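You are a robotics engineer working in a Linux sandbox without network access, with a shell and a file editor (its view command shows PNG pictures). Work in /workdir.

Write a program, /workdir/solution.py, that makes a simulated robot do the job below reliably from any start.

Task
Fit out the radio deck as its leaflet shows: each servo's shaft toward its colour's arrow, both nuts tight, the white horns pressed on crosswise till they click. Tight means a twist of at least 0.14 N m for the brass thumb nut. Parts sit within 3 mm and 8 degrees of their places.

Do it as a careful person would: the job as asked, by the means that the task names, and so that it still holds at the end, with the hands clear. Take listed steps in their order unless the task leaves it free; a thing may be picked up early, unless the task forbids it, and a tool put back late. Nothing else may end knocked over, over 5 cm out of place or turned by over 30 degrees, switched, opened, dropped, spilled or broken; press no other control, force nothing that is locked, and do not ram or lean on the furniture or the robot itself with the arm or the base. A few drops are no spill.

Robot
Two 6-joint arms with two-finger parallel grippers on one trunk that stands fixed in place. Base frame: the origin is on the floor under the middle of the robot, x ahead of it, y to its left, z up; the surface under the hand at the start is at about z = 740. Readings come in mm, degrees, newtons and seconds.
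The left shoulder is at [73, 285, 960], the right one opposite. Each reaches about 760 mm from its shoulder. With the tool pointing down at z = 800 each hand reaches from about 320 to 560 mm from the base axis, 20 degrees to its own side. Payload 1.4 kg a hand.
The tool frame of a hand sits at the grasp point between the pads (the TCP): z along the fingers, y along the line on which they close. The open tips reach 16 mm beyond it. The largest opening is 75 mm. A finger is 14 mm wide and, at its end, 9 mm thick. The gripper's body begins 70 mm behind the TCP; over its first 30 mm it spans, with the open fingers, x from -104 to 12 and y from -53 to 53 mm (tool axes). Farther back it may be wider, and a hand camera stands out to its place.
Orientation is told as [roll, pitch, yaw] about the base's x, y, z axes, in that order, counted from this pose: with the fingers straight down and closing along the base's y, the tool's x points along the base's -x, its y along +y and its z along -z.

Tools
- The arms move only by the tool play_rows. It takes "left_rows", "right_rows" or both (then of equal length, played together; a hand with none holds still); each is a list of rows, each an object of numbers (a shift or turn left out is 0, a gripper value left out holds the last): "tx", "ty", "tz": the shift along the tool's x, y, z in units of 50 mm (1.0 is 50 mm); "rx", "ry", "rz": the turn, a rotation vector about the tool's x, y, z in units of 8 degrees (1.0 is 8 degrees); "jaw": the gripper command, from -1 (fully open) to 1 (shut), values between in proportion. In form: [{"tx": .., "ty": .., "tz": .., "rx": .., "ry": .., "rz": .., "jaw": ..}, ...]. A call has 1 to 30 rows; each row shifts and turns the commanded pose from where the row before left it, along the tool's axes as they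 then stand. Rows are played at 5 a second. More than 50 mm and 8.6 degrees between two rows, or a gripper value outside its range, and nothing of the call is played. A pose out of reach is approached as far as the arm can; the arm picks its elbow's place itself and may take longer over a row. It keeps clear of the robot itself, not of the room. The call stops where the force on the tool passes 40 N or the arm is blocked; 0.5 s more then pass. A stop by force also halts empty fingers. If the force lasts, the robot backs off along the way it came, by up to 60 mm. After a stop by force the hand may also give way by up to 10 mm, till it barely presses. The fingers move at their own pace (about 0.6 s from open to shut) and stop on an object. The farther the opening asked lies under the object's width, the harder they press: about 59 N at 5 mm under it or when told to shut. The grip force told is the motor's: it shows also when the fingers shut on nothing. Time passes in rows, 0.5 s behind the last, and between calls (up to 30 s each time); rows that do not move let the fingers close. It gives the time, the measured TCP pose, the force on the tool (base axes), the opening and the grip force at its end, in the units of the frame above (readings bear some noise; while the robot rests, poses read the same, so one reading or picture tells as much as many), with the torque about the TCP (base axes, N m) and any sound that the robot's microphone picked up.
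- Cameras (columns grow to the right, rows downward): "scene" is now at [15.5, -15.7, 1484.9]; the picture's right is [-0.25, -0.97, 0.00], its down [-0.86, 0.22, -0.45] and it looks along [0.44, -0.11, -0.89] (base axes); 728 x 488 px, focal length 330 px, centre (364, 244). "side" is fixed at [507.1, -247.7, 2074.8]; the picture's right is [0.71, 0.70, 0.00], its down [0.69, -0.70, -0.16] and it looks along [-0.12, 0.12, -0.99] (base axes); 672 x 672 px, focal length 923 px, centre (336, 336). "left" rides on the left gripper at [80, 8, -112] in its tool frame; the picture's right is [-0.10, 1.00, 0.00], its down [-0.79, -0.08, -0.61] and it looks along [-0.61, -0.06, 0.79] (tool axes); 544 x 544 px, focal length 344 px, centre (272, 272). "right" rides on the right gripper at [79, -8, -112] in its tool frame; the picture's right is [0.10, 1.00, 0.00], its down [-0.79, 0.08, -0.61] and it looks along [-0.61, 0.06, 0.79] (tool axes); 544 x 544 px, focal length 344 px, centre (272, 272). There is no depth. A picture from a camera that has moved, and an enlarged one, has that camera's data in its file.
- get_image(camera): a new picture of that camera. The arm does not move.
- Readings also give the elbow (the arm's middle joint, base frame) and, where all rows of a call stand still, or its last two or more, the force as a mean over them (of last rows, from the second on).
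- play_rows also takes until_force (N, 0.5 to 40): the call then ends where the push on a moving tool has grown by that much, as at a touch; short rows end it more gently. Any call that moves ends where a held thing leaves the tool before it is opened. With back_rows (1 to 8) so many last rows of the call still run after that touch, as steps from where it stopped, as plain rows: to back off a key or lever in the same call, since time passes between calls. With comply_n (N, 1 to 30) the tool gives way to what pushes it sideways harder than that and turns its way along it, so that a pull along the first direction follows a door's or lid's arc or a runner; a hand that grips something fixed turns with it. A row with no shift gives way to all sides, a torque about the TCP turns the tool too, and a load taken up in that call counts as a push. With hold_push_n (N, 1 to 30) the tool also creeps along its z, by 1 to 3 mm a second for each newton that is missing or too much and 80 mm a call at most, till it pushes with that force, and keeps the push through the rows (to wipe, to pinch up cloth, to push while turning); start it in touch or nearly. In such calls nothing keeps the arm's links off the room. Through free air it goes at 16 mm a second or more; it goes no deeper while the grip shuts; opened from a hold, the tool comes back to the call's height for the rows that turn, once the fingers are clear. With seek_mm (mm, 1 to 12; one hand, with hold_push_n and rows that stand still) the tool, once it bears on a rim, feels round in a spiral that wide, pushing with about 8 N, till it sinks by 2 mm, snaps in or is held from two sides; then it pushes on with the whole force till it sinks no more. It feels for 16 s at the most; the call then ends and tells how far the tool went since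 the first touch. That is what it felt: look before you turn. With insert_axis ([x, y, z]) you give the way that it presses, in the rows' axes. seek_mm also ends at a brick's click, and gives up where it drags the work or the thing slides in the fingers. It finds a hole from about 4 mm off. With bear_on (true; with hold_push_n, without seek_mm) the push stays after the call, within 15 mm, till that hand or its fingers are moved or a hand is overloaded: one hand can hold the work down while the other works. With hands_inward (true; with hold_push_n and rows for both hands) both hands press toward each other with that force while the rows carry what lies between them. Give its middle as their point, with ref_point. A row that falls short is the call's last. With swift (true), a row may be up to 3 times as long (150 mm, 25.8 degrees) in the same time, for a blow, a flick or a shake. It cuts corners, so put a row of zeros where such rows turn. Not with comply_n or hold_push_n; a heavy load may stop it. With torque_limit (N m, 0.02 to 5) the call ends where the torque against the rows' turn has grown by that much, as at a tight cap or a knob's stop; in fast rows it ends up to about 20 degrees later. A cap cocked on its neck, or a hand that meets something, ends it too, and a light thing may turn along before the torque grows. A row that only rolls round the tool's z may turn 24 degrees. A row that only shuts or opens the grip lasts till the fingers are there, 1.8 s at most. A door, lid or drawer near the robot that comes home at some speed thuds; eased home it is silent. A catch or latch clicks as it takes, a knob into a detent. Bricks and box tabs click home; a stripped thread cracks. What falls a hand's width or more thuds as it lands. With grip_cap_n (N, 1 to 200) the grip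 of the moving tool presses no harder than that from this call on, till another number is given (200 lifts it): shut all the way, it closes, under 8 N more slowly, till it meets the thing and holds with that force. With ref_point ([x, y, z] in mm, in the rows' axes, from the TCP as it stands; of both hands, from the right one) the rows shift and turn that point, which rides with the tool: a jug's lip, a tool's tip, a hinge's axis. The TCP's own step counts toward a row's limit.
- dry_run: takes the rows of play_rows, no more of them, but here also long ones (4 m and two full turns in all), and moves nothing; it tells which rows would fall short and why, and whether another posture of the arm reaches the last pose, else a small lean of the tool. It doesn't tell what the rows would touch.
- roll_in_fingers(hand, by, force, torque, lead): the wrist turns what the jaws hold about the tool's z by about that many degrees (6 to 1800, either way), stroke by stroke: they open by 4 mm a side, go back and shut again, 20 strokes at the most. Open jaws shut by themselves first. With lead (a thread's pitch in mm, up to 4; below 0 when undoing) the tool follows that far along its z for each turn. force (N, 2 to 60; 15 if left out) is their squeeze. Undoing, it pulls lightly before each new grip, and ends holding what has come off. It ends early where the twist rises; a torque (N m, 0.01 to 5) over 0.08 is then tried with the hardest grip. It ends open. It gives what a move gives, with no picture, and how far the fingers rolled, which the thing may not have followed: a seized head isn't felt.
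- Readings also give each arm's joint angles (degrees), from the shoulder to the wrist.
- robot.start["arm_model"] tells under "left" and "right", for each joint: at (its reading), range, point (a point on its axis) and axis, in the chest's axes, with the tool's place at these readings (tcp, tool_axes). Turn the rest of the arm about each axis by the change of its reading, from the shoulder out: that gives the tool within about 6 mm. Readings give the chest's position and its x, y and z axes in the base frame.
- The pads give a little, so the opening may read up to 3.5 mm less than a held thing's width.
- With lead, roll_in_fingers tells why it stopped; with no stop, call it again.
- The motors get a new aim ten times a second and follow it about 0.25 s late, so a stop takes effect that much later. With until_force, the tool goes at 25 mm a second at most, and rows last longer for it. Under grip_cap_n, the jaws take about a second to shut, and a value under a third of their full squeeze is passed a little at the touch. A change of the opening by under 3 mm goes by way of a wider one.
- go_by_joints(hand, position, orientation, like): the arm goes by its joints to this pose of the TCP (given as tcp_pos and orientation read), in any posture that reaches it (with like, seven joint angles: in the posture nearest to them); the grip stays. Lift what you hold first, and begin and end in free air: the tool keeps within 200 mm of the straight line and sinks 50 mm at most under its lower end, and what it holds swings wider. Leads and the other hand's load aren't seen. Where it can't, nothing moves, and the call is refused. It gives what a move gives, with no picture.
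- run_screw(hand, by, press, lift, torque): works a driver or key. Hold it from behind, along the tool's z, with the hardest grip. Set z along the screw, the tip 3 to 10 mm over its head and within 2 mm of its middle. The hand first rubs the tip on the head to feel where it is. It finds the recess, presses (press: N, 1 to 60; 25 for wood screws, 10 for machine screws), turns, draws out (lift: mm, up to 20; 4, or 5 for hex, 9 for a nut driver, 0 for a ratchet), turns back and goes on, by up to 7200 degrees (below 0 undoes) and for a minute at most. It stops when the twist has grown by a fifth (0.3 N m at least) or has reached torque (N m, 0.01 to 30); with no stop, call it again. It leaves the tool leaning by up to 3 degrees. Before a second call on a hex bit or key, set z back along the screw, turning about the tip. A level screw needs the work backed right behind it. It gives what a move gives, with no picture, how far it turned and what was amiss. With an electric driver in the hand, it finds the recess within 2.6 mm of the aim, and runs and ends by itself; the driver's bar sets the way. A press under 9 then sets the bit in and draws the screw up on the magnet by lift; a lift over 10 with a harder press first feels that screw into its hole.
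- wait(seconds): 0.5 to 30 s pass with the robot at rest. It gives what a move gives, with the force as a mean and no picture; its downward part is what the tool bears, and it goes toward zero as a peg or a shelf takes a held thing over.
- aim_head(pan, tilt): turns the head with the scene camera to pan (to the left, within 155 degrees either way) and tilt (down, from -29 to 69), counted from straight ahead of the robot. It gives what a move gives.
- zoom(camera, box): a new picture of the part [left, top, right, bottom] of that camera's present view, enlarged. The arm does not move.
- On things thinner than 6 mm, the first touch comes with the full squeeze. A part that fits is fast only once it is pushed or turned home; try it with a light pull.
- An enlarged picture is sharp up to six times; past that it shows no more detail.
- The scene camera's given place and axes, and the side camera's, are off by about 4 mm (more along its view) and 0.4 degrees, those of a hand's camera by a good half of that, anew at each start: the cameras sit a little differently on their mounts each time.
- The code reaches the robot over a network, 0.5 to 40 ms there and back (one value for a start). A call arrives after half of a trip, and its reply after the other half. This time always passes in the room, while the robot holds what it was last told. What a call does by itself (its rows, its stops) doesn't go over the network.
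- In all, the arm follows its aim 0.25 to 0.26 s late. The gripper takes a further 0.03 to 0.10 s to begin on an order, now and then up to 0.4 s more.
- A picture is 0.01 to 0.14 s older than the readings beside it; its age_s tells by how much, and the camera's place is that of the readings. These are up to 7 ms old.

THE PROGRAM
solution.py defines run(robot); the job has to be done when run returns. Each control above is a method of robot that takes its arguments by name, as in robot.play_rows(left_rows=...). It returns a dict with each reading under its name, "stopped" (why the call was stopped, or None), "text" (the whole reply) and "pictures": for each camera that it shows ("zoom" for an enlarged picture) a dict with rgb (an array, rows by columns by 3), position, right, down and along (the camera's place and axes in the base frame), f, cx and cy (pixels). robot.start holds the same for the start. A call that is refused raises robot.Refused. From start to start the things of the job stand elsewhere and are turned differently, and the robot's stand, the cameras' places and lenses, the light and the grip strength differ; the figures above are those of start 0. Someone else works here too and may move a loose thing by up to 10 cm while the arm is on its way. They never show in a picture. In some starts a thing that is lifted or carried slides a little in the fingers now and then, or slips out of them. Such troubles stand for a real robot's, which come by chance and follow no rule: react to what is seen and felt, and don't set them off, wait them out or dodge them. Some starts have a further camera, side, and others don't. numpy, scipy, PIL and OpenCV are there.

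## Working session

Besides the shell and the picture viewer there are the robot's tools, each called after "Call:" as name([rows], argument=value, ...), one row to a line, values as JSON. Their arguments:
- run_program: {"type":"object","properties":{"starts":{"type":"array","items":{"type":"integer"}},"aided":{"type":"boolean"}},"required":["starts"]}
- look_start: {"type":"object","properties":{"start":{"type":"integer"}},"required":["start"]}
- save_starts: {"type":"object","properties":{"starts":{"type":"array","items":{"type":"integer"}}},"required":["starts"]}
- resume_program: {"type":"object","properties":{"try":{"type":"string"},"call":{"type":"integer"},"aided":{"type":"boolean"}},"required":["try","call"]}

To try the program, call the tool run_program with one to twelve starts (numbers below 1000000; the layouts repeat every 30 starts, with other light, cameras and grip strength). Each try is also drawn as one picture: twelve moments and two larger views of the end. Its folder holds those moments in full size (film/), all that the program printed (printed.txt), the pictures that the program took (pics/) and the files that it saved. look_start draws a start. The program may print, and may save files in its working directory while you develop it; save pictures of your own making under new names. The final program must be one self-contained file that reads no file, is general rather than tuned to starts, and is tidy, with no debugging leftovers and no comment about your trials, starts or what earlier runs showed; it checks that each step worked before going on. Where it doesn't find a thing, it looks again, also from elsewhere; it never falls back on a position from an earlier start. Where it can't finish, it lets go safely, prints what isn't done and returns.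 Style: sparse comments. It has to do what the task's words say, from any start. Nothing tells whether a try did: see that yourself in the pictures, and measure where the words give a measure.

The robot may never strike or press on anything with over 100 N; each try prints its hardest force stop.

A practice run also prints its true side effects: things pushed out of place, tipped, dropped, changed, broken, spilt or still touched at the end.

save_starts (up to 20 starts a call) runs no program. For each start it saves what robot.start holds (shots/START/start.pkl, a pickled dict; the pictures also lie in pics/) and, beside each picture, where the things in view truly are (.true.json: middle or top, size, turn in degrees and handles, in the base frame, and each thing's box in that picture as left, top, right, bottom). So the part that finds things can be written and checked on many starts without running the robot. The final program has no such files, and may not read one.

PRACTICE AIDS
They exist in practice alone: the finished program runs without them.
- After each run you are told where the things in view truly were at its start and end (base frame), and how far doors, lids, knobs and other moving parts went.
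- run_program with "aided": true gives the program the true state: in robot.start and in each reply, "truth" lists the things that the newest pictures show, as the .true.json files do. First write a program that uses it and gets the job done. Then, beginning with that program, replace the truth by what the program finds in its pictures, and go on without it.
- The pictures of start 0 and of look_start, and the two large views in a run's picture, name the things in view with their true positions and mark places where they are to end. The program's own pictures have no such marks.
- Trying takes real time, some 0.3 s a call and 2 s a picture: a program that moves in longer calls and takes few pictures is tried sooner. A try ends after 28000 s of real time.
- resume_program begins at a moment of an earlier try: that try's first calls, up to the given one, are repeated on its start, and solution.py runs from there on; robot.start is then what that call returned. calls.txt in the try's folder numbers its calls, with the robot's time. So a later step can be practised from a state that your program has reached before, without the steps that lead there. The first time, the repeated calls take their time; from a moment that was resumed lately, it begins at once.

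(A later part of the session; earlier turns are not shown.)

```bash
cd /workdir; ls; wc -l src/*.py dev/*.py
```

```text
dev
mont.py
pics
runs
shots
solution.py
src
start0
tmp
   129 src/a_geom.py
    68 src/b_models.py
   141 src/c_vision.py
    48 src/d_kin.py
   153 src/e_arm.py
    65 src/f_room.py
    55 src/g_parts.py
   158 src/h_bench.py
   105 src/j_hands.py
    26 dev/base0.py
    32 dev/bundle.py
    55 dev/dbg.py
    15 dev/dv.py
    22 dev/e1.py
    16 dev/e2.py
    20 dev/e3.py
    21 dev/e4.py
    22 dev/e5.py
    25 dev/e6.py
    56 dev/e7.py
    18 dev/e8.py
     7 dev/known.py
     9 dev/mkknown.py
    13 dev/plot.py
    18 dev/t1.py
     9 dev/t10.py
    13 dev/t11.py
    10 dev/t12.py
    23 dev/t13.py
    30 dev/t14.py
    10 dev/t15.py
    29 dev/t2.py
    37 dev/t3.py
     6 dev/t4.py
    33 dev/t5.py
    36 dev/t6.py
    15 dev/t7.py
    11 dev/t8.py
    23 dev/t9.py
    17 dev/truth.py
    22 dev/util.py
  1621 total
```

```bash
cd /workdir; cat src/a_geom.py src/b_models.py src/c_vision.py
```

```text
"""Fits out the radio deck: servos, receiver and battery, strap, thumb nuts, horns."""
import itertools

import cv2
import numpy as np
from scipy.optimize import least_squares
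from scipy.spatial import ConvexHull
from scipy.spatial.transform import Rotation

TABLE = 740.0
DOWN = np.diag([-1.0, 1.0, -1.0])


# ---------------------------------------------------------------- poses

def frame(p=(0, 0, 0), R=np.eye(3)):
    T = np.eye(4)
    T[:3, :3], T[:3, 3] = R, p
    return T


def turn(axis, degrees):
    return cv2.Rodrigues(np.radians(degrees) * np.asarray(axis, float))[0]


def flat(x=0.0, y=0.0, z=0.0, yaw=0.0):
    return frame((x, y, z), turn((0, 0, 1), yaw))


def inv(T):
    return frame(-T[:3, :3].T @ T[:3, 3], T[:3, :3].T)


def apply(T, P):
    return np.asarray(P, float) @ T[:3, :3].T + T[:3, 3]


def step(v):
    """The pose for a shift (mm) and a rotation vector (degrees)."""
    return frame(v[:3], turn(v[3:], 1))


def offset(T):
    return np.r_[T[:3, 3], Rotation.from_matrix(T[:3, :3]).as_rotvec(degrees=True)]


def shifted(T, d):
    return frame(T[:3, 3] + d, T[:3, :3])


def raised(T, dz):
    return shifted(T, (0, 0, dz))


def yaw_of(T):
    return np.degrees(np.arctan2(T[1, 0] - T[0, 1], T[0, 0] + T[1, 1]))


def tilt_of(T):
    return np.degrees(np.arccos(np.clip(abs(T[2, 2]), 0, 1)))


def wrap(a, period=360):
    return (a + period / 2) % period - period / 2


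def norm(v):
    return np.linalg.norm(v, axis=-1)


# ---------------------------------------------------------------- shapes

class Solid:
    """A convex piece. One without a colour only hides others; a mark is flat and hides nothing."""

    def __init__(self, points, colour=None, mark=False):
        self.points = np.asarray(points, float)
        self.colour, self.mark = colour, mark
        hull = ConvexHull(self.points)
        eq = hull.equations
        self.planes = eq[np.unique(eq.round(4), axis=0, return_index=True)[1]]
        edges = []
        for i, corners in enumerate(hull.simplices):
            for k, j in enumerate(hull.neighbors[i]):
                if j > i and eq[i, :3] @ eq[j, :3] < 0.9999:
                    a, b = self.points[np.delete(corners, k)]
                    edges.append([a, b, eq[i, :3], eq[j, :3]])
        self.edges = np.array(edges)
        self.middle = self.points.mean(0)

    def span(self, origin, rays, margin=0.0):
        """Where the rays enter and leave it, in multiples of their length."""
        n, d = self.planes[:, :3], self.planes[:, 3] - margin
        slope = rays @ n.T
        slope[np.abs(slope) < 1e-9] = 1e-9
        t = -(n @ origin + d) / slope
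        return np.where(slope < 0, t, -np.inf).max(1), np.where(slope > 0, t, np.inf).min(1)

    def gap(self, P):
        return (P @ self.planes[:, :3].T + self.planes[:, 3]).max(-1)


def rect(w, h, x=0.0, y=0.0):
    return np.array([[-w, -h], [w, -h], [w, h], [-w, h]]) / 2 + (x, y)


def disc(r, x=0.0, y=0.0, n=20):
    a = np.arange(n) * 2 * np.pi / n
    return np.c_[x + r * np.cos(a), y + r * np.sin(a)]


def loft(*layers, colour=None, mark=False):
    return Solid(np.vstack([np.c_[outline, np.full(len(outline), z)] for outline, z in layers]), colour, mark)


def prism(outline, z0, z1, colour=None):
    return loft((outline, z0), (outline, z1), colour=colour)


def block(w, h, z0, z1, x=0.0, y=0.0, colour=None):
    return prism(rect(w, h, x, y), z0, z1, colour)


def mark(outline, z, colour):
    return loft((outline, z), (outline, z + 0.04), colour=colour, mark=True)


def mirrored(quarter):
    return np.vstack([np.multiply(quarter, s) for s in ((1, 1), (1, -1), (-1, 1), (-1, -1))])


SLOTS = {"green": (12.0, 1), "yellow": (-30.0, -1), "red": (-72.0, 1)}
BED_X, BED_Y, STUD_Y = 68.0, 19.0, 48.0
DECK_TOP, STUD_TOP = 44.0, 82.0


def deck_shape():
    top = DECK_TOP
    shape = [block(224, 130, 0, 8), block(210, 119.9, top - 4.1, top, colour="wood"),
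             mark(rect(40, 17.9, BED_X, -BED_Y), top + 0.2, "blue"), mark(rect(40, 17.9, BED_X, BED_Y), top + 0.2, "grey")]
    for colour, (x, side) in SLOTS.items():
        shape.append(mark(rect(20.85, 40.8, x), top, "black"))
        shape.append(mark([(x - 8.9, 30.1 * side), (x + 8.9, 30.1 * side), (x, 45.9 * side)], top + 0.2, colour))
    for side in (-1, 1):
        shape.append(prism(disc(2.5, BED_X, side * STUD_Y, 8), top, STUD_TOP))
        for end in (-1, 1):
            x, y = BED_X + 26.1 * end, side * BED_Y
            shape.append(block(2.8, 31, top, top + 5.7, x, y, "black"))
            shape += [block(12.5, 2.8, top, top + 5.7, x - 7.6 * end, y + dy, "black") for dy in (-14.1, 14.1)]
    return shape


def servo_shape(colour):
    shape = [loft((rect(20, 40), 5.7), (rect(20, 40), 35.2), (rect(18, 38), 36.2), colour=colour),
             block(20, 40, 0, 5.7, colour="black"),
             prism(disc(8.25, 0, 10), 36.2, 39.1, "black"),
             loft((disc(2.9, 0, 10, 12), 39.1), (disc(2.9, 0, 10, 12), 43.5), (disc(1.3, 0, 10, 12), 46)),
             mark(rect(17.1, 17.1, 0, -9.3), 36.3, "white"),
             mark(rect(10.2, 5.5, 0, -12.9), 36.4, "black")]
    for end in (-1, 1):
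        shape.append(block(18, 7, 24.5, 27, 0, 23.5 * end, colour))
        shape += [mark(disc(2.5, x, 23.9 * end, 10), 27.3, "black") for x in (-5, 5)]
    return shape


def box_shape(colour):
    return [loft((rect(48, 24), 0.8), (rect(48, 24), 22.8), (rect(45.6, 21.6), 24), colour=colour),
            mark(rect(40.1, 18.05), 24.1, "white")]


def strap_shape():
    return [prism(mirrored([(8, 55), (5, 58)]), 0, 6, "black"), block(15.4, 28, 6, 14, colour="black"),
            *[mark(disc(3.25, 0, y, 12), 6, "grey") for y in (-STUD_Y, STUD_Y)]]


def horn_shape():
    return [prism(mirrored([(0.6, 6.1), (16.4, 3.2), (17.6, 2.6), (18, 1.3)]), 5.9, 9.5, "white"),
            prism(disc(5.7), 0, 5.9), mark(disc(1.85, n=10), 9.5, "black"),
            *[mark(disc(0.8, x * end, 0, 6), 9.5, "black") for x in (8.4, 12.04, 15.68) for end in (-1, 1)]]


def nut_shape():
    return [loft(*[(disc(r, n=24), z) for r, z in ((9.9, 0), (10.7, 0.8), (10.7, 9.2), (10.2, 10))], colour="yellow"),
            mark(disc(4.97, n=14), 10, "grey")]


def finger_shape(side):
    """In the tool's frame, with the pad at y = 0."""
    def piece(*layers, colour=None):
        return Solid([(x, y * side, z) for z, x0, x1, y0, y1 in layers for x in (x0, x1) for y in (y0, y1)], colour)
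    return [piece((16, -6.2, 4.9, 0.55, 2.5), (15, -6.9, 5.6, 0.15, 2.9), (-60, -71.4, 5, 2.5, 16.8), colour="black"),
            piece((-9, -25, 6, 3, 7), (-52, -60, 6, 4, 26))]


DECK = deck_shape()
FINGERS = {side: finger_shape(side) for side in (-1, 1)}
PALM = [block(108, 130, -200, -53, -46)]


# ---------------------------------------------------------------- pictures

COLOURS = ["grey", "black", "white", "red", "green", "blue", "yellow", "wood"]


def shades(smooth):
    """How much there is of each of COLOURS, in steps that make a clear edge; the first is always nil."""
    L = np.log(smooth ** 2 / 255 + 8)
    r, g, b = np.moveaxis(L, -1, 0)
    return np.stack([0 * r, -L.max(-1) / 0.25, L.min(-1) / 0.05, (r - g) / 0.3, (g - r) / 0.25, (b - r) / 0.3,
                     (g - b) / 0.3, (r - b) / 0.1], -1)


class View:
    """One picture; pose is the camera's place in the room, screens are (shape, pose in the camera) in front."""

    def __init__(self, picture, pose=None, screens=()):
        self.rgb = picture["rgb"]
        self.f, self.centre = picture["f"], np.array([picture["cx"], picture["cy"]]) - 0.5
        self.size = np.array(self.rgb.shape[1::-1])
        axes = np.c_[picture["right"], picture["down"], picture["along"]]
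        self.told = frame(picture["position"], Rotation.from_matrix(axes).as_matrix())
        self.pose = self.told if pose is None else pose
        self.screens = list(screens)
        self.smooth = cv2.GaussianBlur(np.sqrt(self.rgb.astype(np.float32) * 255), (0, 0), 0.7)

    def pixels(self, P):
        return self.centre + self.f * P[..., :2] / np.maximum(P[..., 2:], 1.0)

    def rays(self, uv):
        uv = np.asarray(uv, float)
        return np.concatenate([(uv - self.centre) / self.f, np.ones(uv.shape[:-1] + (1,))], -1)

    def ground(self, uv, z):
        d = self.rays(uv) @ self.pose[:3, :3].T
        return self.pose[:3, 3] + d * (z - self.pose[2, 3]) / np.minimum(d[..., 2:], -0.05)

    def inside(self, uv, border=2):
        return ((uv >= border) & (uv < self.size - 1 - border)).all(-1)


def hidden(P, shape, T, margin):
    """Which of the camera-frame points P lie behind the shape at pose T."""
    eye, rays = inv(T)[:3, 3], P @ T[:3, :3]
    out = np.zeros(len(P), bool)
    for solid in shape:
        if not solid.mark and len(P):
            near, far = solid.span(eye, rays, margin)
            out |= (near < far) & (near < 0.999) & (far > 0)
    return out


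def outline(view, shape, T, screens, spacing=4.0):
    """Points on the visible contours of a shape, with their inward normals in the picture and their colours."""
    eye = inv(T)[:3, 3]
    A, B, owner = [], [], []
    for k, solid in enumerate(shape):
        if solid.colour and not (solid.mark and eye[2] < solid.middle[2]):
            a, b, n1, n2 = solid.edges.transpose(1, 0, 2)
            rim = (((eye - a) * n1).sum(1) > 0) != (((eye - a) * n2).sum(1) > 0)
            A.append(a[rim]), B.append(b[rim]), owner.append(np.full(rim.sum(), k))
    A, B, owner = map(np.concatenate, (A, B, owner))
    depth = np.maximum(np.minimum(apply(T, A)[:, 2], apply(T, B)[:, 2]), 80)
    length = norm(np.cross(B - A, A - eye)) / norm(A - eye) * view.f / depth
    count = np.where(length > 1.0, np.ceil(length / spacing), 0).astype(int)
    i = np.repeat(np.arange(len(A)), count)
    t = (np.arange(len(i)) - np.repeat(np.cumsum(count) - count, count) + 0.5) / count[i]
    P, along, owner = A[i] + t[:, None] * (B - A)[i], (B - A)[i], owner[i]
    colours = np.array([COLOURS.index(solid.colour or "grey") for solid in shape])[owner]
    inward = np.cross(along, P - eye)
    inward *= (np.sign((inward * (np.array([solid.middle for solid in shape])[owner] - P)).sum(1)) / norm(inward))[:, None]
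    Q = apply(T, P)
    keep = view.inside(view.pixels(Q), 3) & (Q[:, 2] > 30)
    keep[keep] = ~hidden(Q[keep], shape, T, -0.15)
    for other, pose in screens:
        keep[keep] = ~hidden(Q[keep], other, pose, 0.7)
    for k, solid in enumerate(shape):
        twins = keep & (colours == COLOURS.index(solid.colour or "grey")) & (owner != k)
        if solid.colour and not solid.mark and twins.any():
            twins &= ~np.array([other.mark for other in shape])[owner]
            near, far = solid.span(eye, P[twins] - 0.3 * inward[twins] - eye)
            keep[twins] = near > far
    normal = (inward[keep] @ T[:3, :3].T)[:, :2]
    return P[keep], normal / norm(normal)[:, None], colours[keep]


def edge_candidates(view, uv, normal, colours, reach, keep=4):
    """The best edges across each contour point that have its colour inside: their distances (px) and weights."""
    s = np.arange(-reach - 3, reach + 4, dtype=np.float32)
    line = uv[:, None] + s[:, None] * normal[:, None]
    profile = 0
    for k in (-1.2, 0, 1.2):
        at = (line + k * (normal[:, ::-1] * (1, -1))[:, None]).astype(np.float32)
        profile = profile + cv2.remap(view.smooth, at[..., 0], at[..., 1], cv2.INTER_LINEAR,
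                                      borderMode=cv2.BORDER_REPLICATE) / 3
    g = norm(profile[:, 3:-1] - profile[:, 1:-3])
    left, mid, right = g[:, :-2], g[:, 1:-1], g[:, 2:]
    shade = shades(profile)[np.arange(len(uv)), :, colours]
    fits = np.clip(shade[:, 5:-1] - shade[:, 1:-5] + (colours == 0)[:, None], 0, 1)
    where = s[3:-3] + 0.5 * (left - right) / np.minimum(left - 2 * mid + right, -1e-3)
    weight = np.where((mid >= left) & (mid > right) & (mid > 4), fits * mid ** 2 / (mid ** 2 + 15.0 ** 2), 0)
    best = np.argsort(-weight, axis=1)[:, :keep]
    return np.take_along_axis(where, best, 1), np.take_along_axis(weight, best, 1)


def fit_edges(view, shape, T0, sigma, reach, screens=(), start=None, axes=np.eye(3)):
    """Refines a pose in the camera's frame. sigma: how far it may lie from T0, along and about the given axes.

    Gives the pose, the share of its contour that was found, and what the picture tells of it (6 x 6)."""
    basis = np.kron(np.eye(2), axes)
    prior = basis @ np.diag(1 / np.asarray(sigma, float) ** 2) @ basis.T
    T = T0 if start is None else start
    screens = view.screens + list(screens)
    scale = view.f / np.clip(T[2, 3], 120, 2000)
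    grain = np.hypot(0.5, 0.12 * scale)
    reach = max(5 * grain, reach * scale)
    while True:
        P, normal, colours = outline(view, shape, T, screens)
        if len(P) < 8:
            return T, 0.0, np.zeros((6, 6))
        uv0 = view.pixels(apply(T, P))
        where, weight = edge_candidates(view, uv0, normal, colours, int(np.ceil(reach)))
        final = reach <= 5 * grain
        for width in np.geomspace(reach * 0.6, 1.4 * grain if final else reach * 0.25, 5):
            Q = apply(T, P)
            uv = view.pixels(Q)
            d = where - ((uv - uv0) * normal).sum(1)[:, None]
            like = weight * np.exp(-0.5 * (d / width) ** 2)
            like /= like.sum(1, keepdims=True) + 0.15
            w = like.sum(1)
            r = (like * d).sum(1) / (w + 1e-9)
            g = np.c_[normal * view.f, -((uv - view.centre) * normal).sum(1)] / Q[:, 2:] @ T[:3, :3]
            J = np.c_[g, np.radians(np.cross(P, g))]
            w = w * min(1.0, 30 / len(P)) / max(grain, 0.4 * width) ** 2
            H = J.T @ (J * w[:, None])
            T = T @ step(np.linalg.solve(H + prior, J.T @ (w * r) - prior @ offset(inv(T0) @ T)))
        if final:
            return T, float(((np.abs(d) < 2.5 * grain) & (weight > 0.08)).any(1).mean()), H
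        reach = max(5 * grain, reach * 0.45)
```

```bash
cd /workdir; cat src/d_kin.py src/e_arm.py src/f_room.py src/g_parts.py
```

```text
# ---------------------------------------------------------------- arm geometry

BASE = {"right": np.array([60.0, -300.0, 960.0]), "left": np.array([60.0, 300.0, 960.0])}
SHOULDER, UPPER, FORE, CRANK, WRIST = 20.0, 264.0, 252.3, 13.76, 73.9
TOOL = np.array([43.8, 0.0, 166.5])
LOWEST = np.array([-148, -88, CRANK + 12, -88, -88, -118])
HIGHEST = np.array([148, 118, 175, 88, 88, 118])


def links(hand, q):
    """Elbow, wrist and tool for joint angles counted as on the right arm, the fifth from its middle."""
    a, b = np.radians([q[1], q[1] + q[2] - CRANK])
    plane = turn((0, 0, 1), q[0])
    elbow = BASE[hand] + plane @ [SHOULDER + UPPER * np.sin(a), 0, UPPER * np.cos(a)]
    W = plane @ turn((0, 1, 0), q[1] + q[2] + q[3] - 180)
    wrist = elbow + plane @ [FORE * np.sin(b), 0, FORE * np.cos(b)] - WRIST * W[:, 2]
    R = W @ turn((1, 0, 0), -q[4]) @ turn((0, 0, 1), -q[5]) @ DOWN
    return elbow, frame(wrist, W), frame(wrist + R @ TOOL, R)


def forward(hand, q):
    return links(hand, q)[2]


def leeway(q):
    """Degrees to the nearest joint stop or to the stretched elbow; below zero out of reach."""
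    return min((q - LOWEST).min(), (HIGHEST - q).min())


def joints(hand, T):
    """Joint angles for one pose or a stack of poses."""
    R = T[..., :3, :3]
    w = T[..., :3, 3] - R @ TOOL - BASE[hand]
    q1 = np.arctan2(w[..., 1], w[..., 0])
    out = np.stack([np.cos(q1), np.sin(q1), 0 * q1], -1)
    side = np.stack([-np.sin(q1), np.cos(q1), 0 * q1], -1)
    z = R[..., 2]
    pitch = np.arctan2(-(z * out).sum(-1), -z[..., 2])
    q5 = -np.arcsin(np.clip((z * side).sum(-1), -1, 1))
    q6 = np.arctan2((R[..., 0] * side).sum(-1), (R[..., 1] * side).sum(-1))
    r = (w * out).sum(-1) - SHOULDER + WRIST * np.sin(pitch)
    h = w[..., 2] + WRIST * np.cos(pitch)
    bend = np.arccos(np.clip((r * r + h * h - UPPER ** 2 - FORE ** 2) / (2 * UPPER * FORE), -1, 1))
    q2 = np.arctan2(r, h) - np.arctan2(FORE * np.sin(bend), UPPER + FORE * np.cos(bend))
    q3 = bend + np.radians(CRANK)
    return np.degrees(np.stack([q1, q2, q3, np.pi + pitch - q2 - q3, q5, q6], -1))


# ---------------------------------------------------------------- one arm

class Trouble(Exception):
    """A step did not work."""


def bend(q, errors):
    """How far the links lie from their motors' readings: fixed offsets and the sag under their weight."""
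    a, b, c = np.radians([q[1], q[1] + q[2] - CRANK, q[1] + q[2] + q[3]])
    levers = np.cumsum([140 * np.sin(c), FORE * np.sin(b), UPPER * np.sin(a)]) / (100, 250, 400)
    return errors[:6] + np.r_[0, errors[6:10] * np.r_[levers[::-1], np.sin(np.radians(q[4]))], 0]


def between(A, B, mm=35.0, degrees=7.0):
    """Evenly spaced poses from A to B, without A."""
    shift, spin = B[:3, 3] - A[:3, 3], offset(inv(A) @ B)[3:]
    n = int(max(1, np.ceil(norm(shift) / mm), np.ceil(norm(spin) / degrees)))
    return [frame(A[:3, 3] + shift * k / n, A[:3, :3] @ turn(spin, k / n)) for k in range(1, n + 1)]


class Arm:
    """Poses are true ones, as far as they are known; only read and aim are in the motors' terms."""

    def __init__(self, robot, hand):
        self.robot, self.hand = robot, hand
        self.errors = np.zeros(10)
        self.sightings = []
        self.part = self.held = self.grasp = None
        self.parked = self.adrift = False
        self.take(robot.start)
        self.aim = self.read
        self.camera = View(robot.start["pictures"][hand])
        self.mount = inv(self.read) @ self.camera.told

    def take(self, reply):
        get = lambda name: reply[f"{self.hand}_{name}"]
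        R = Rotation.from_euler("xyz", get("orientation"), degrees=True).as_matrix()
        self.read = frame(get("tcp_pos"), R @ DOWN)
        self.q = joints(self.hand, self.read)
        self.width, self.force = get("grip_width"), np.array(get("ft_force"))
        self.stopped, self.text = reply.get("stopped"), reply.get("text", "")

    @property
    def pose(self):
        return forward(self.hand, self.q + bend(self.q, self.errors))

    def command(self, T):
        true = q = joints(self.hand, T)
        for _ in range(2):
            q = true - bend(q, self.errors)
        return forward(self.hand, q)

    def play(self, aims, opening=None, **options):
        """Plays motor poses; gives whether all of them ran."""
        for first in range(0, len(aims), 30):
            rows = []
            for T in aims[first:first + 30]:
                v = offset(inv(self.aim) @ T) / (50, 50, 50, 8, 8, 8)
                rows.append(dict(zip(("tx", "ty", "tz", "rx", "ry", "rz"), v.tolist())))
                if opening is not None:
                    rows[-1]["jaw"] = float(np.clip(1 - opening / 37.5, -1, 1))
                self.aim = T
            self.take(self.robot.play_rows(**{f"{self.hand}_rows": rows}, **options))
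            if self.stopped or "hold_push_n" in options:
                self.aim, self.adrift = self.read, True
            if self.stopped:
                return False
        return True

    def follow(self, path, opening=None):
        """Goes through free air, and takes the chance to learn where the robot's own aim lies."""
        if not self.play([self.command(T) for T in path], opening):
            raise Trouble(f"the {self.hand} arm was stopped on its way")
        miss = offset(inv(self.aim) @ self.read)
        self.aim = self.aim @ step(miss * (1.0 if self.adrift or norm(miss) > 6 else 0.25))
        self.adrift = False

    def move(self, T, opening=None, mm=35.0, **options):
        return self.play(between(self.aim, self.command(T), mm), opening, **options)

    def nudge(self, T, mm=10.0, **options):
        """Moves the aim by as much as the tool lies from T."""
        goal = self.command(T)
        aim = frame(self.aim[:3, 3] + goal[:3, 3] - self.read[:3, 3], self.aim[:3, :3] @ self.read[:3, :3].T @ goal[:3, :3])
        return self.play(between(self.aim, aim, mm), **options)

    def grip(self, opening, **options):
        self.play([self.aim], opening, **options)

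    def settle(self, T, tolerance=0.5, tries=6, axes=np.eye(3)):
        """Works the tool to T against the joints' friction."""
        goal = self.command(T)
        for _ in range(tries):
            miss = goal[:3, 3] - self.read[:3, 3]
            spin = offset(inv(self.read) @ goal)[3:]
            if norm(axes @ miss) < tolerance and norm(spin) < tolerance:
                return True
            self.play([frame(self.aim[:3, 3] + 0.6 * miss, self.aim[:3, :3] @ turn(spin, 0.6))])
        return False

    def screens(self):
        tool = inv(self.mount)
        return [(FINGERS[side], tool @ flat(0, side * self.width / 2)) for side in (-1, 1)] + [(PALM, tool)]

    def look(self, points=None, least=150):
        """A picture from the hand, enlarged around the given points."""
        camera = self.pose @ self.mount
        if points is None:
            picture = self.robot.get_image(camera=self.hand)["pictures"][self.hand]
        else:
            whole = self.camera
            uv = np.clip(whole.pixels(apply(inv(camera), points)), 0, whole.size)
            half = np.clip(np.ptp(uv, axis=0).max() + 30, least, whole.size.min()) / 2
            middle = np.clip((uv.min(0) + uv.max(0)) / 2, half, whole.size - half)
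            box = np.r_[np.ceil(middle - half), np.floor(middle + half)]
            picture = self.robot.zoom(camera=self.hand, box=box.tolist())["pictures"]["zoom"]
        return View(picture, camera, self.screens())

    def find_mount(self):
        """Places the camera on the hand by where it sees the open fingertips."""
        shape = [Solid(solid.points + (0, side * 37.5, 0), solid.colour)
                 for side in (-1, 1) for solid in FINGERS[side]] + PALM
        view = self.look(apply(self.pose, [(0, -46, 16), (0, 46, 16), (-30, 0, -15)]))
        view.screens = []
        T, found, _ = fit_edges(view, shape, inv(self.mount), (2, 2, 2.5, 0.15, 0.15, 0.15), 5)
        if found > 0.75:
            self.mount = inv(T)
        return found > 0.75


def calibrate(arms, deck):
    """Fits the arms' errors and the deck's place to all sightings of the deck."""
    spread = np.array([1, 1.5, 1.5, 1.5, 2.5, 2.5, 0.7, 0.7, 1, 0.7])
    noise = np.diag([0.7, 0.7, 0.5, 0.15, 0.15, 0.15]) ** 2
    weights = [[np.linalg.cholesky(np.linalg.inv(np.linalg.inv(H + 1e-4 * np.eye(6)) + noise)).T
                for _, _, H in arm.sightings] for arm in arms]

    def misfit(x):
        D = flat(x[0], x[1], TABLE, x[2])
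        out = []
        for arm, errors, weight in zip(arms, x[3:].reshape(-1, 10), weights):
            out.append(errors / spread)
            for (q, T, _), W in zip(arm.sightings, weight):
                out.append(W @ offset(inv(forward(arm.hand, q + bend(q, errors)) @ arm.mount @ T) @ D))
        return np.concatenate(out)

    x = np.r_[deck[:2, 3], yaw_of(deck), np.concatenate([arm.errors for arm in arms])]
    x = least_squares(misfit, x, loss="soft_l1", f_scale=2.0, max_nfev=6).x
    for arm, errors in zip(arms, x[3:].reshape(-1, 10)):
        arm.errors = errors
    return flat(x[0], x[1], TABLE, x[2])


# ---------------------------------------------------------------- keeping clear

def wire(solid, spacing=5.0):
    return np.vstack([np.linspace(a, b, int(norm(b - a) / spacing) + 2) for a, b, _, _ in solid.edges])


FINGER = Solid([(x, y, z) for z, xs, ys in ((16, (-7, 6), (0, 4)), (-54, (-74, 7), (0, 27))) for x in xs for y in ys])
HAND = [block(116, 106, -100, -68, -46), block(104, 80, -70, -54, -46), block(30, 30, -128, -96, 82)]
FINGER_WIRE, HAND_WIRE = wire(FINGER, 6), np.vstack([wire(solid, 25) for solid in HAND])
WRIST_WIRE = np.array([(x, y, z) for x in (30, 92) for y, z in disc(34, n=10)])


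def arm_points(hand, q):
    """Points and radii that cover the arm behind its fingers."""
    elbow, wrist, tool = links(hand, q)
    balls = np.vstack([apply(tool, [(-TOOL[0], 0, z) for z in (-110, -140, -170)]),
                       np.linspace(apply(wrist, (0, 0, WRIST)), elbow, 6)])
    points = np.vstack([apply(tool, HAND_WIRE), apply(wrist, WRIST_WIRE)])
    return np.vstack([balls, points]), np.r_[[31] * 3, [40] * 6, np.zeros(len(points))]


class Obstacles:
    def __init__(self, walls, things):
        """Both are lists of (solid, pose); only things are small enough to poke into the hand."""
        planes = [np.c_[n := solid.planes[:, :3] @ T[:3, :3].T, solid.planes[:, 3] - n @ T[:3, 3]]
                  for solid, T in walls + things]
        self.planes = np.vstack(planes)
        self.firsts = np.cumsum([0] + [len(p) for p in planes[:-1]])
        self.points = np.vstack([apply(T, wire(solid)) for solid, T in things] + [np.zeros((1, 3))])

    def gap(self, P):
        return np.maximum.reduceat(P @ self.planes[:, :3].T + self.planes[:, 3], self.firsts, axis=1).min(1)

    def gaps(self, hand, T, opening):
        """How far the fingers, and how far the rest of the arm, stay from everything."""
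        finger = FINGER_WIRE + (0, opening / 2, 0)
        fingers = self.gap(apply(T, np.vstack([finger, finger * (1, -1, 1)]))).min()
        P, radii = arm_points(hand, joints(hand, T))
        rest = (self.gap(P) - radii).min()
        near = apply(inv(T), self.points[norm(self.points - T[:3, 3]) < 170])
        if len(near):
            rest = min(rest, *(solid.gap(near).min() for solid in HAND))
            near[:, 1] = np.abs(near[:, 1]) - opening / 2
            fingers = min(fingers, FINGER.gap(near).min())
        return fingers, rest


STAND = [(block(320, 880, 770, 850), frame()),
         *[(prism(disc(62, *base[:2], 8), 850, 1010), frame()) for base in BASE.values()]]

# The workplace, counted from the horn holder's foot.
SURFACE = block(4000, 4000, -100, 0)
WALLS = [block(4000, 500, -100, 2000, y=-345 - 250),
         Solid([(x, y, z) for x, z in ((40, 0), (230, 270), (600, 270), (600, 0)) for y in (-900, 900)]),
         block(500, 4000, -100, 2000, x=230 + 250)]
FITTINGS = [block(36, 170, 0, 12), *[block(4, 4, 12, 17.5, y=y) for y in (-60, 0, 60)],
            block(100, 100, 0, 12, -190, 340), block(64, 64, 0, 100, -190, 340), block(24, 190, 95, 112, -190, 350),
            block(38, 38, 100, 154, -190, 340), block(50, 210, 0, 40, -25, 330)]
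WORK_AREA = np.array([[-340, -345], [40, 280]])

DECK_BULK = [block(224, 130, 0, 9), block(210, 120, 9, DECK_TOP),
             *[block(5, 5, DECK_TOP, STUD_TOP, BED_X, y) for y in (-STUD_Y, STUD_Y)],
             *[block(55, 31, DECK_TOP, DECK_TOP + 6, BED_X, y) for y in (-BED_Y, BED_Y)]]


# ---------------------------------------------------------------- parts and how to hold them

class Grasp:
    """tool: the hand's pose in the part's frame, once the part lies flat between the pads."""

    def __init__(self, yaw, width, tip, top, cost=0.0, lean=0, roll=0, along=0):
        self.width, self.lean, self.roll, self.along = width, lean, roll, along
        self.cost = cost + min((lean / 12) ** 2, abs(lean) / 6) + abs(roll) / 3 + abs(along) / 6
        R = turn((0, 1, 0), -lean) @ DOWN
        tip += 6.5 * np.sin(np.radians(abs(lean)))
        beyond = max((top - tip) / 2, 1.5) / np.cos(np.radians(lean))
        tips = np.r_[R[0, 2] * beyond + along, 0, tip]
        self.tool = flat(yaw=yaw) @ frame(tips - 16 * R[:, 2], R)
        lift = max(0, (width / 2 + 6) * np.sin(np.radians(abs(roll))) - (tip - 2))
        self.entry = flat(yaw=yaw) @ frame(tips + (0, 0, lift), turn((1, 0, 0), roll) @ R) @ flat(z=-16)
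        self.sound = tip + lift + width / 2 * np.sin(np.radians(abs(roll))) < top - 2


def grasps(yaws, width, tip, top, cost=0.0, alongs=(0,), deep=None):
    """All ways to take a part by one pair of sides; slanted ones take it lower down, at deep."""
    found = [Grasp(yaw, width, deep if roll and deep else tip, top, cost, lean, roll, along)
             for yaw in yaws for lean in range(-35, 50, 5) for roll in (0, -8, 8, -16, 16, -25, 25, -35, 35)
             for along in alongs if not roll or lean % 10 == 0]
    return [grasp for grasp in found if grasp.sound]


class Kind:
    def __init__(self, name, shape, bulk, ways, period):
        self.name, self.shape, self.bulk, self.period = name, shape, bulk, period
        self.grasps = sorted(ways, key=lambda grasp: grasp.cost)
        self.corners = np.vstack([solid.points for solid in bulk])
        self.radius, self.height = norm(self.corners[:, :2]).max(), self.corners[:, 2].max()


LENGTHWAYS, CROSSWAYS = (0, 180), (90, -90)
SERVO_GRASPS = grasps(CROSSWAYS, 20, 27, 36, alongs=(0, -10, 10), deep=20) + grasps(LENGTHWAYS, 40, 28.5, 36, 1.5)
BOX_GRASPS = grasps(LENGTHWAYS, 24, 11, 24, alongs=(0, -14, 14)) + grasps(CROSSWAYS, 48, 11, 24, 0.5)
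SERVOS = {colour: Kind(colour + " servo", servo_shape(colour),
                       [block(20, 40, 0, 36.5), block(18, 54, 24, 27.5), block(12, 12, 36, 46, y=10)], SERVO_GRASPS, 360)
          for colour in SLOTS}
RECEIVER = Kind("receiver", box_shape("grey"), [block(48, 24, 0, 24)], BOX_GRASPS, 180)
BATTERY = Kind("battery", box_shape("blue"), [block(48, 24, 0, 24)], BOX_GRASPS, 180)
STRAP = Kind("strap", strap_shape(), [block(16, 116, 0, 6), block(16, 28, 6, 14)],
             grasps(CROSSWAYS, 16, 2.5, 14, alongs=(0, -9, 9)) + grasps(LENGTHWAYS, 28, 7.5, 14, 2), 180)
NUT = Kind("nut", nut_shape(), [prism(disc(11, n=8), 0, 10)], grasps(range(0, 360, 15), 21.4, 2, 10), 15)
HORN = Kind("horn", horn_shape(), [block(36, 12, 0, 9.5)],
            grasps(LENGTHWAYS, 12.2, 2, 9.5) + grasps(CROSSWAYS, 36, 2, 9.5, 1), 180)
KINDS = [*SERVOS.values(), RECEIVER, BATTERY, STRAP, NUT, HORN]


class Part:
    def __init__(self, kind, pose):
        self.kind, self.pose, self.fitted = kind, pose, False
```

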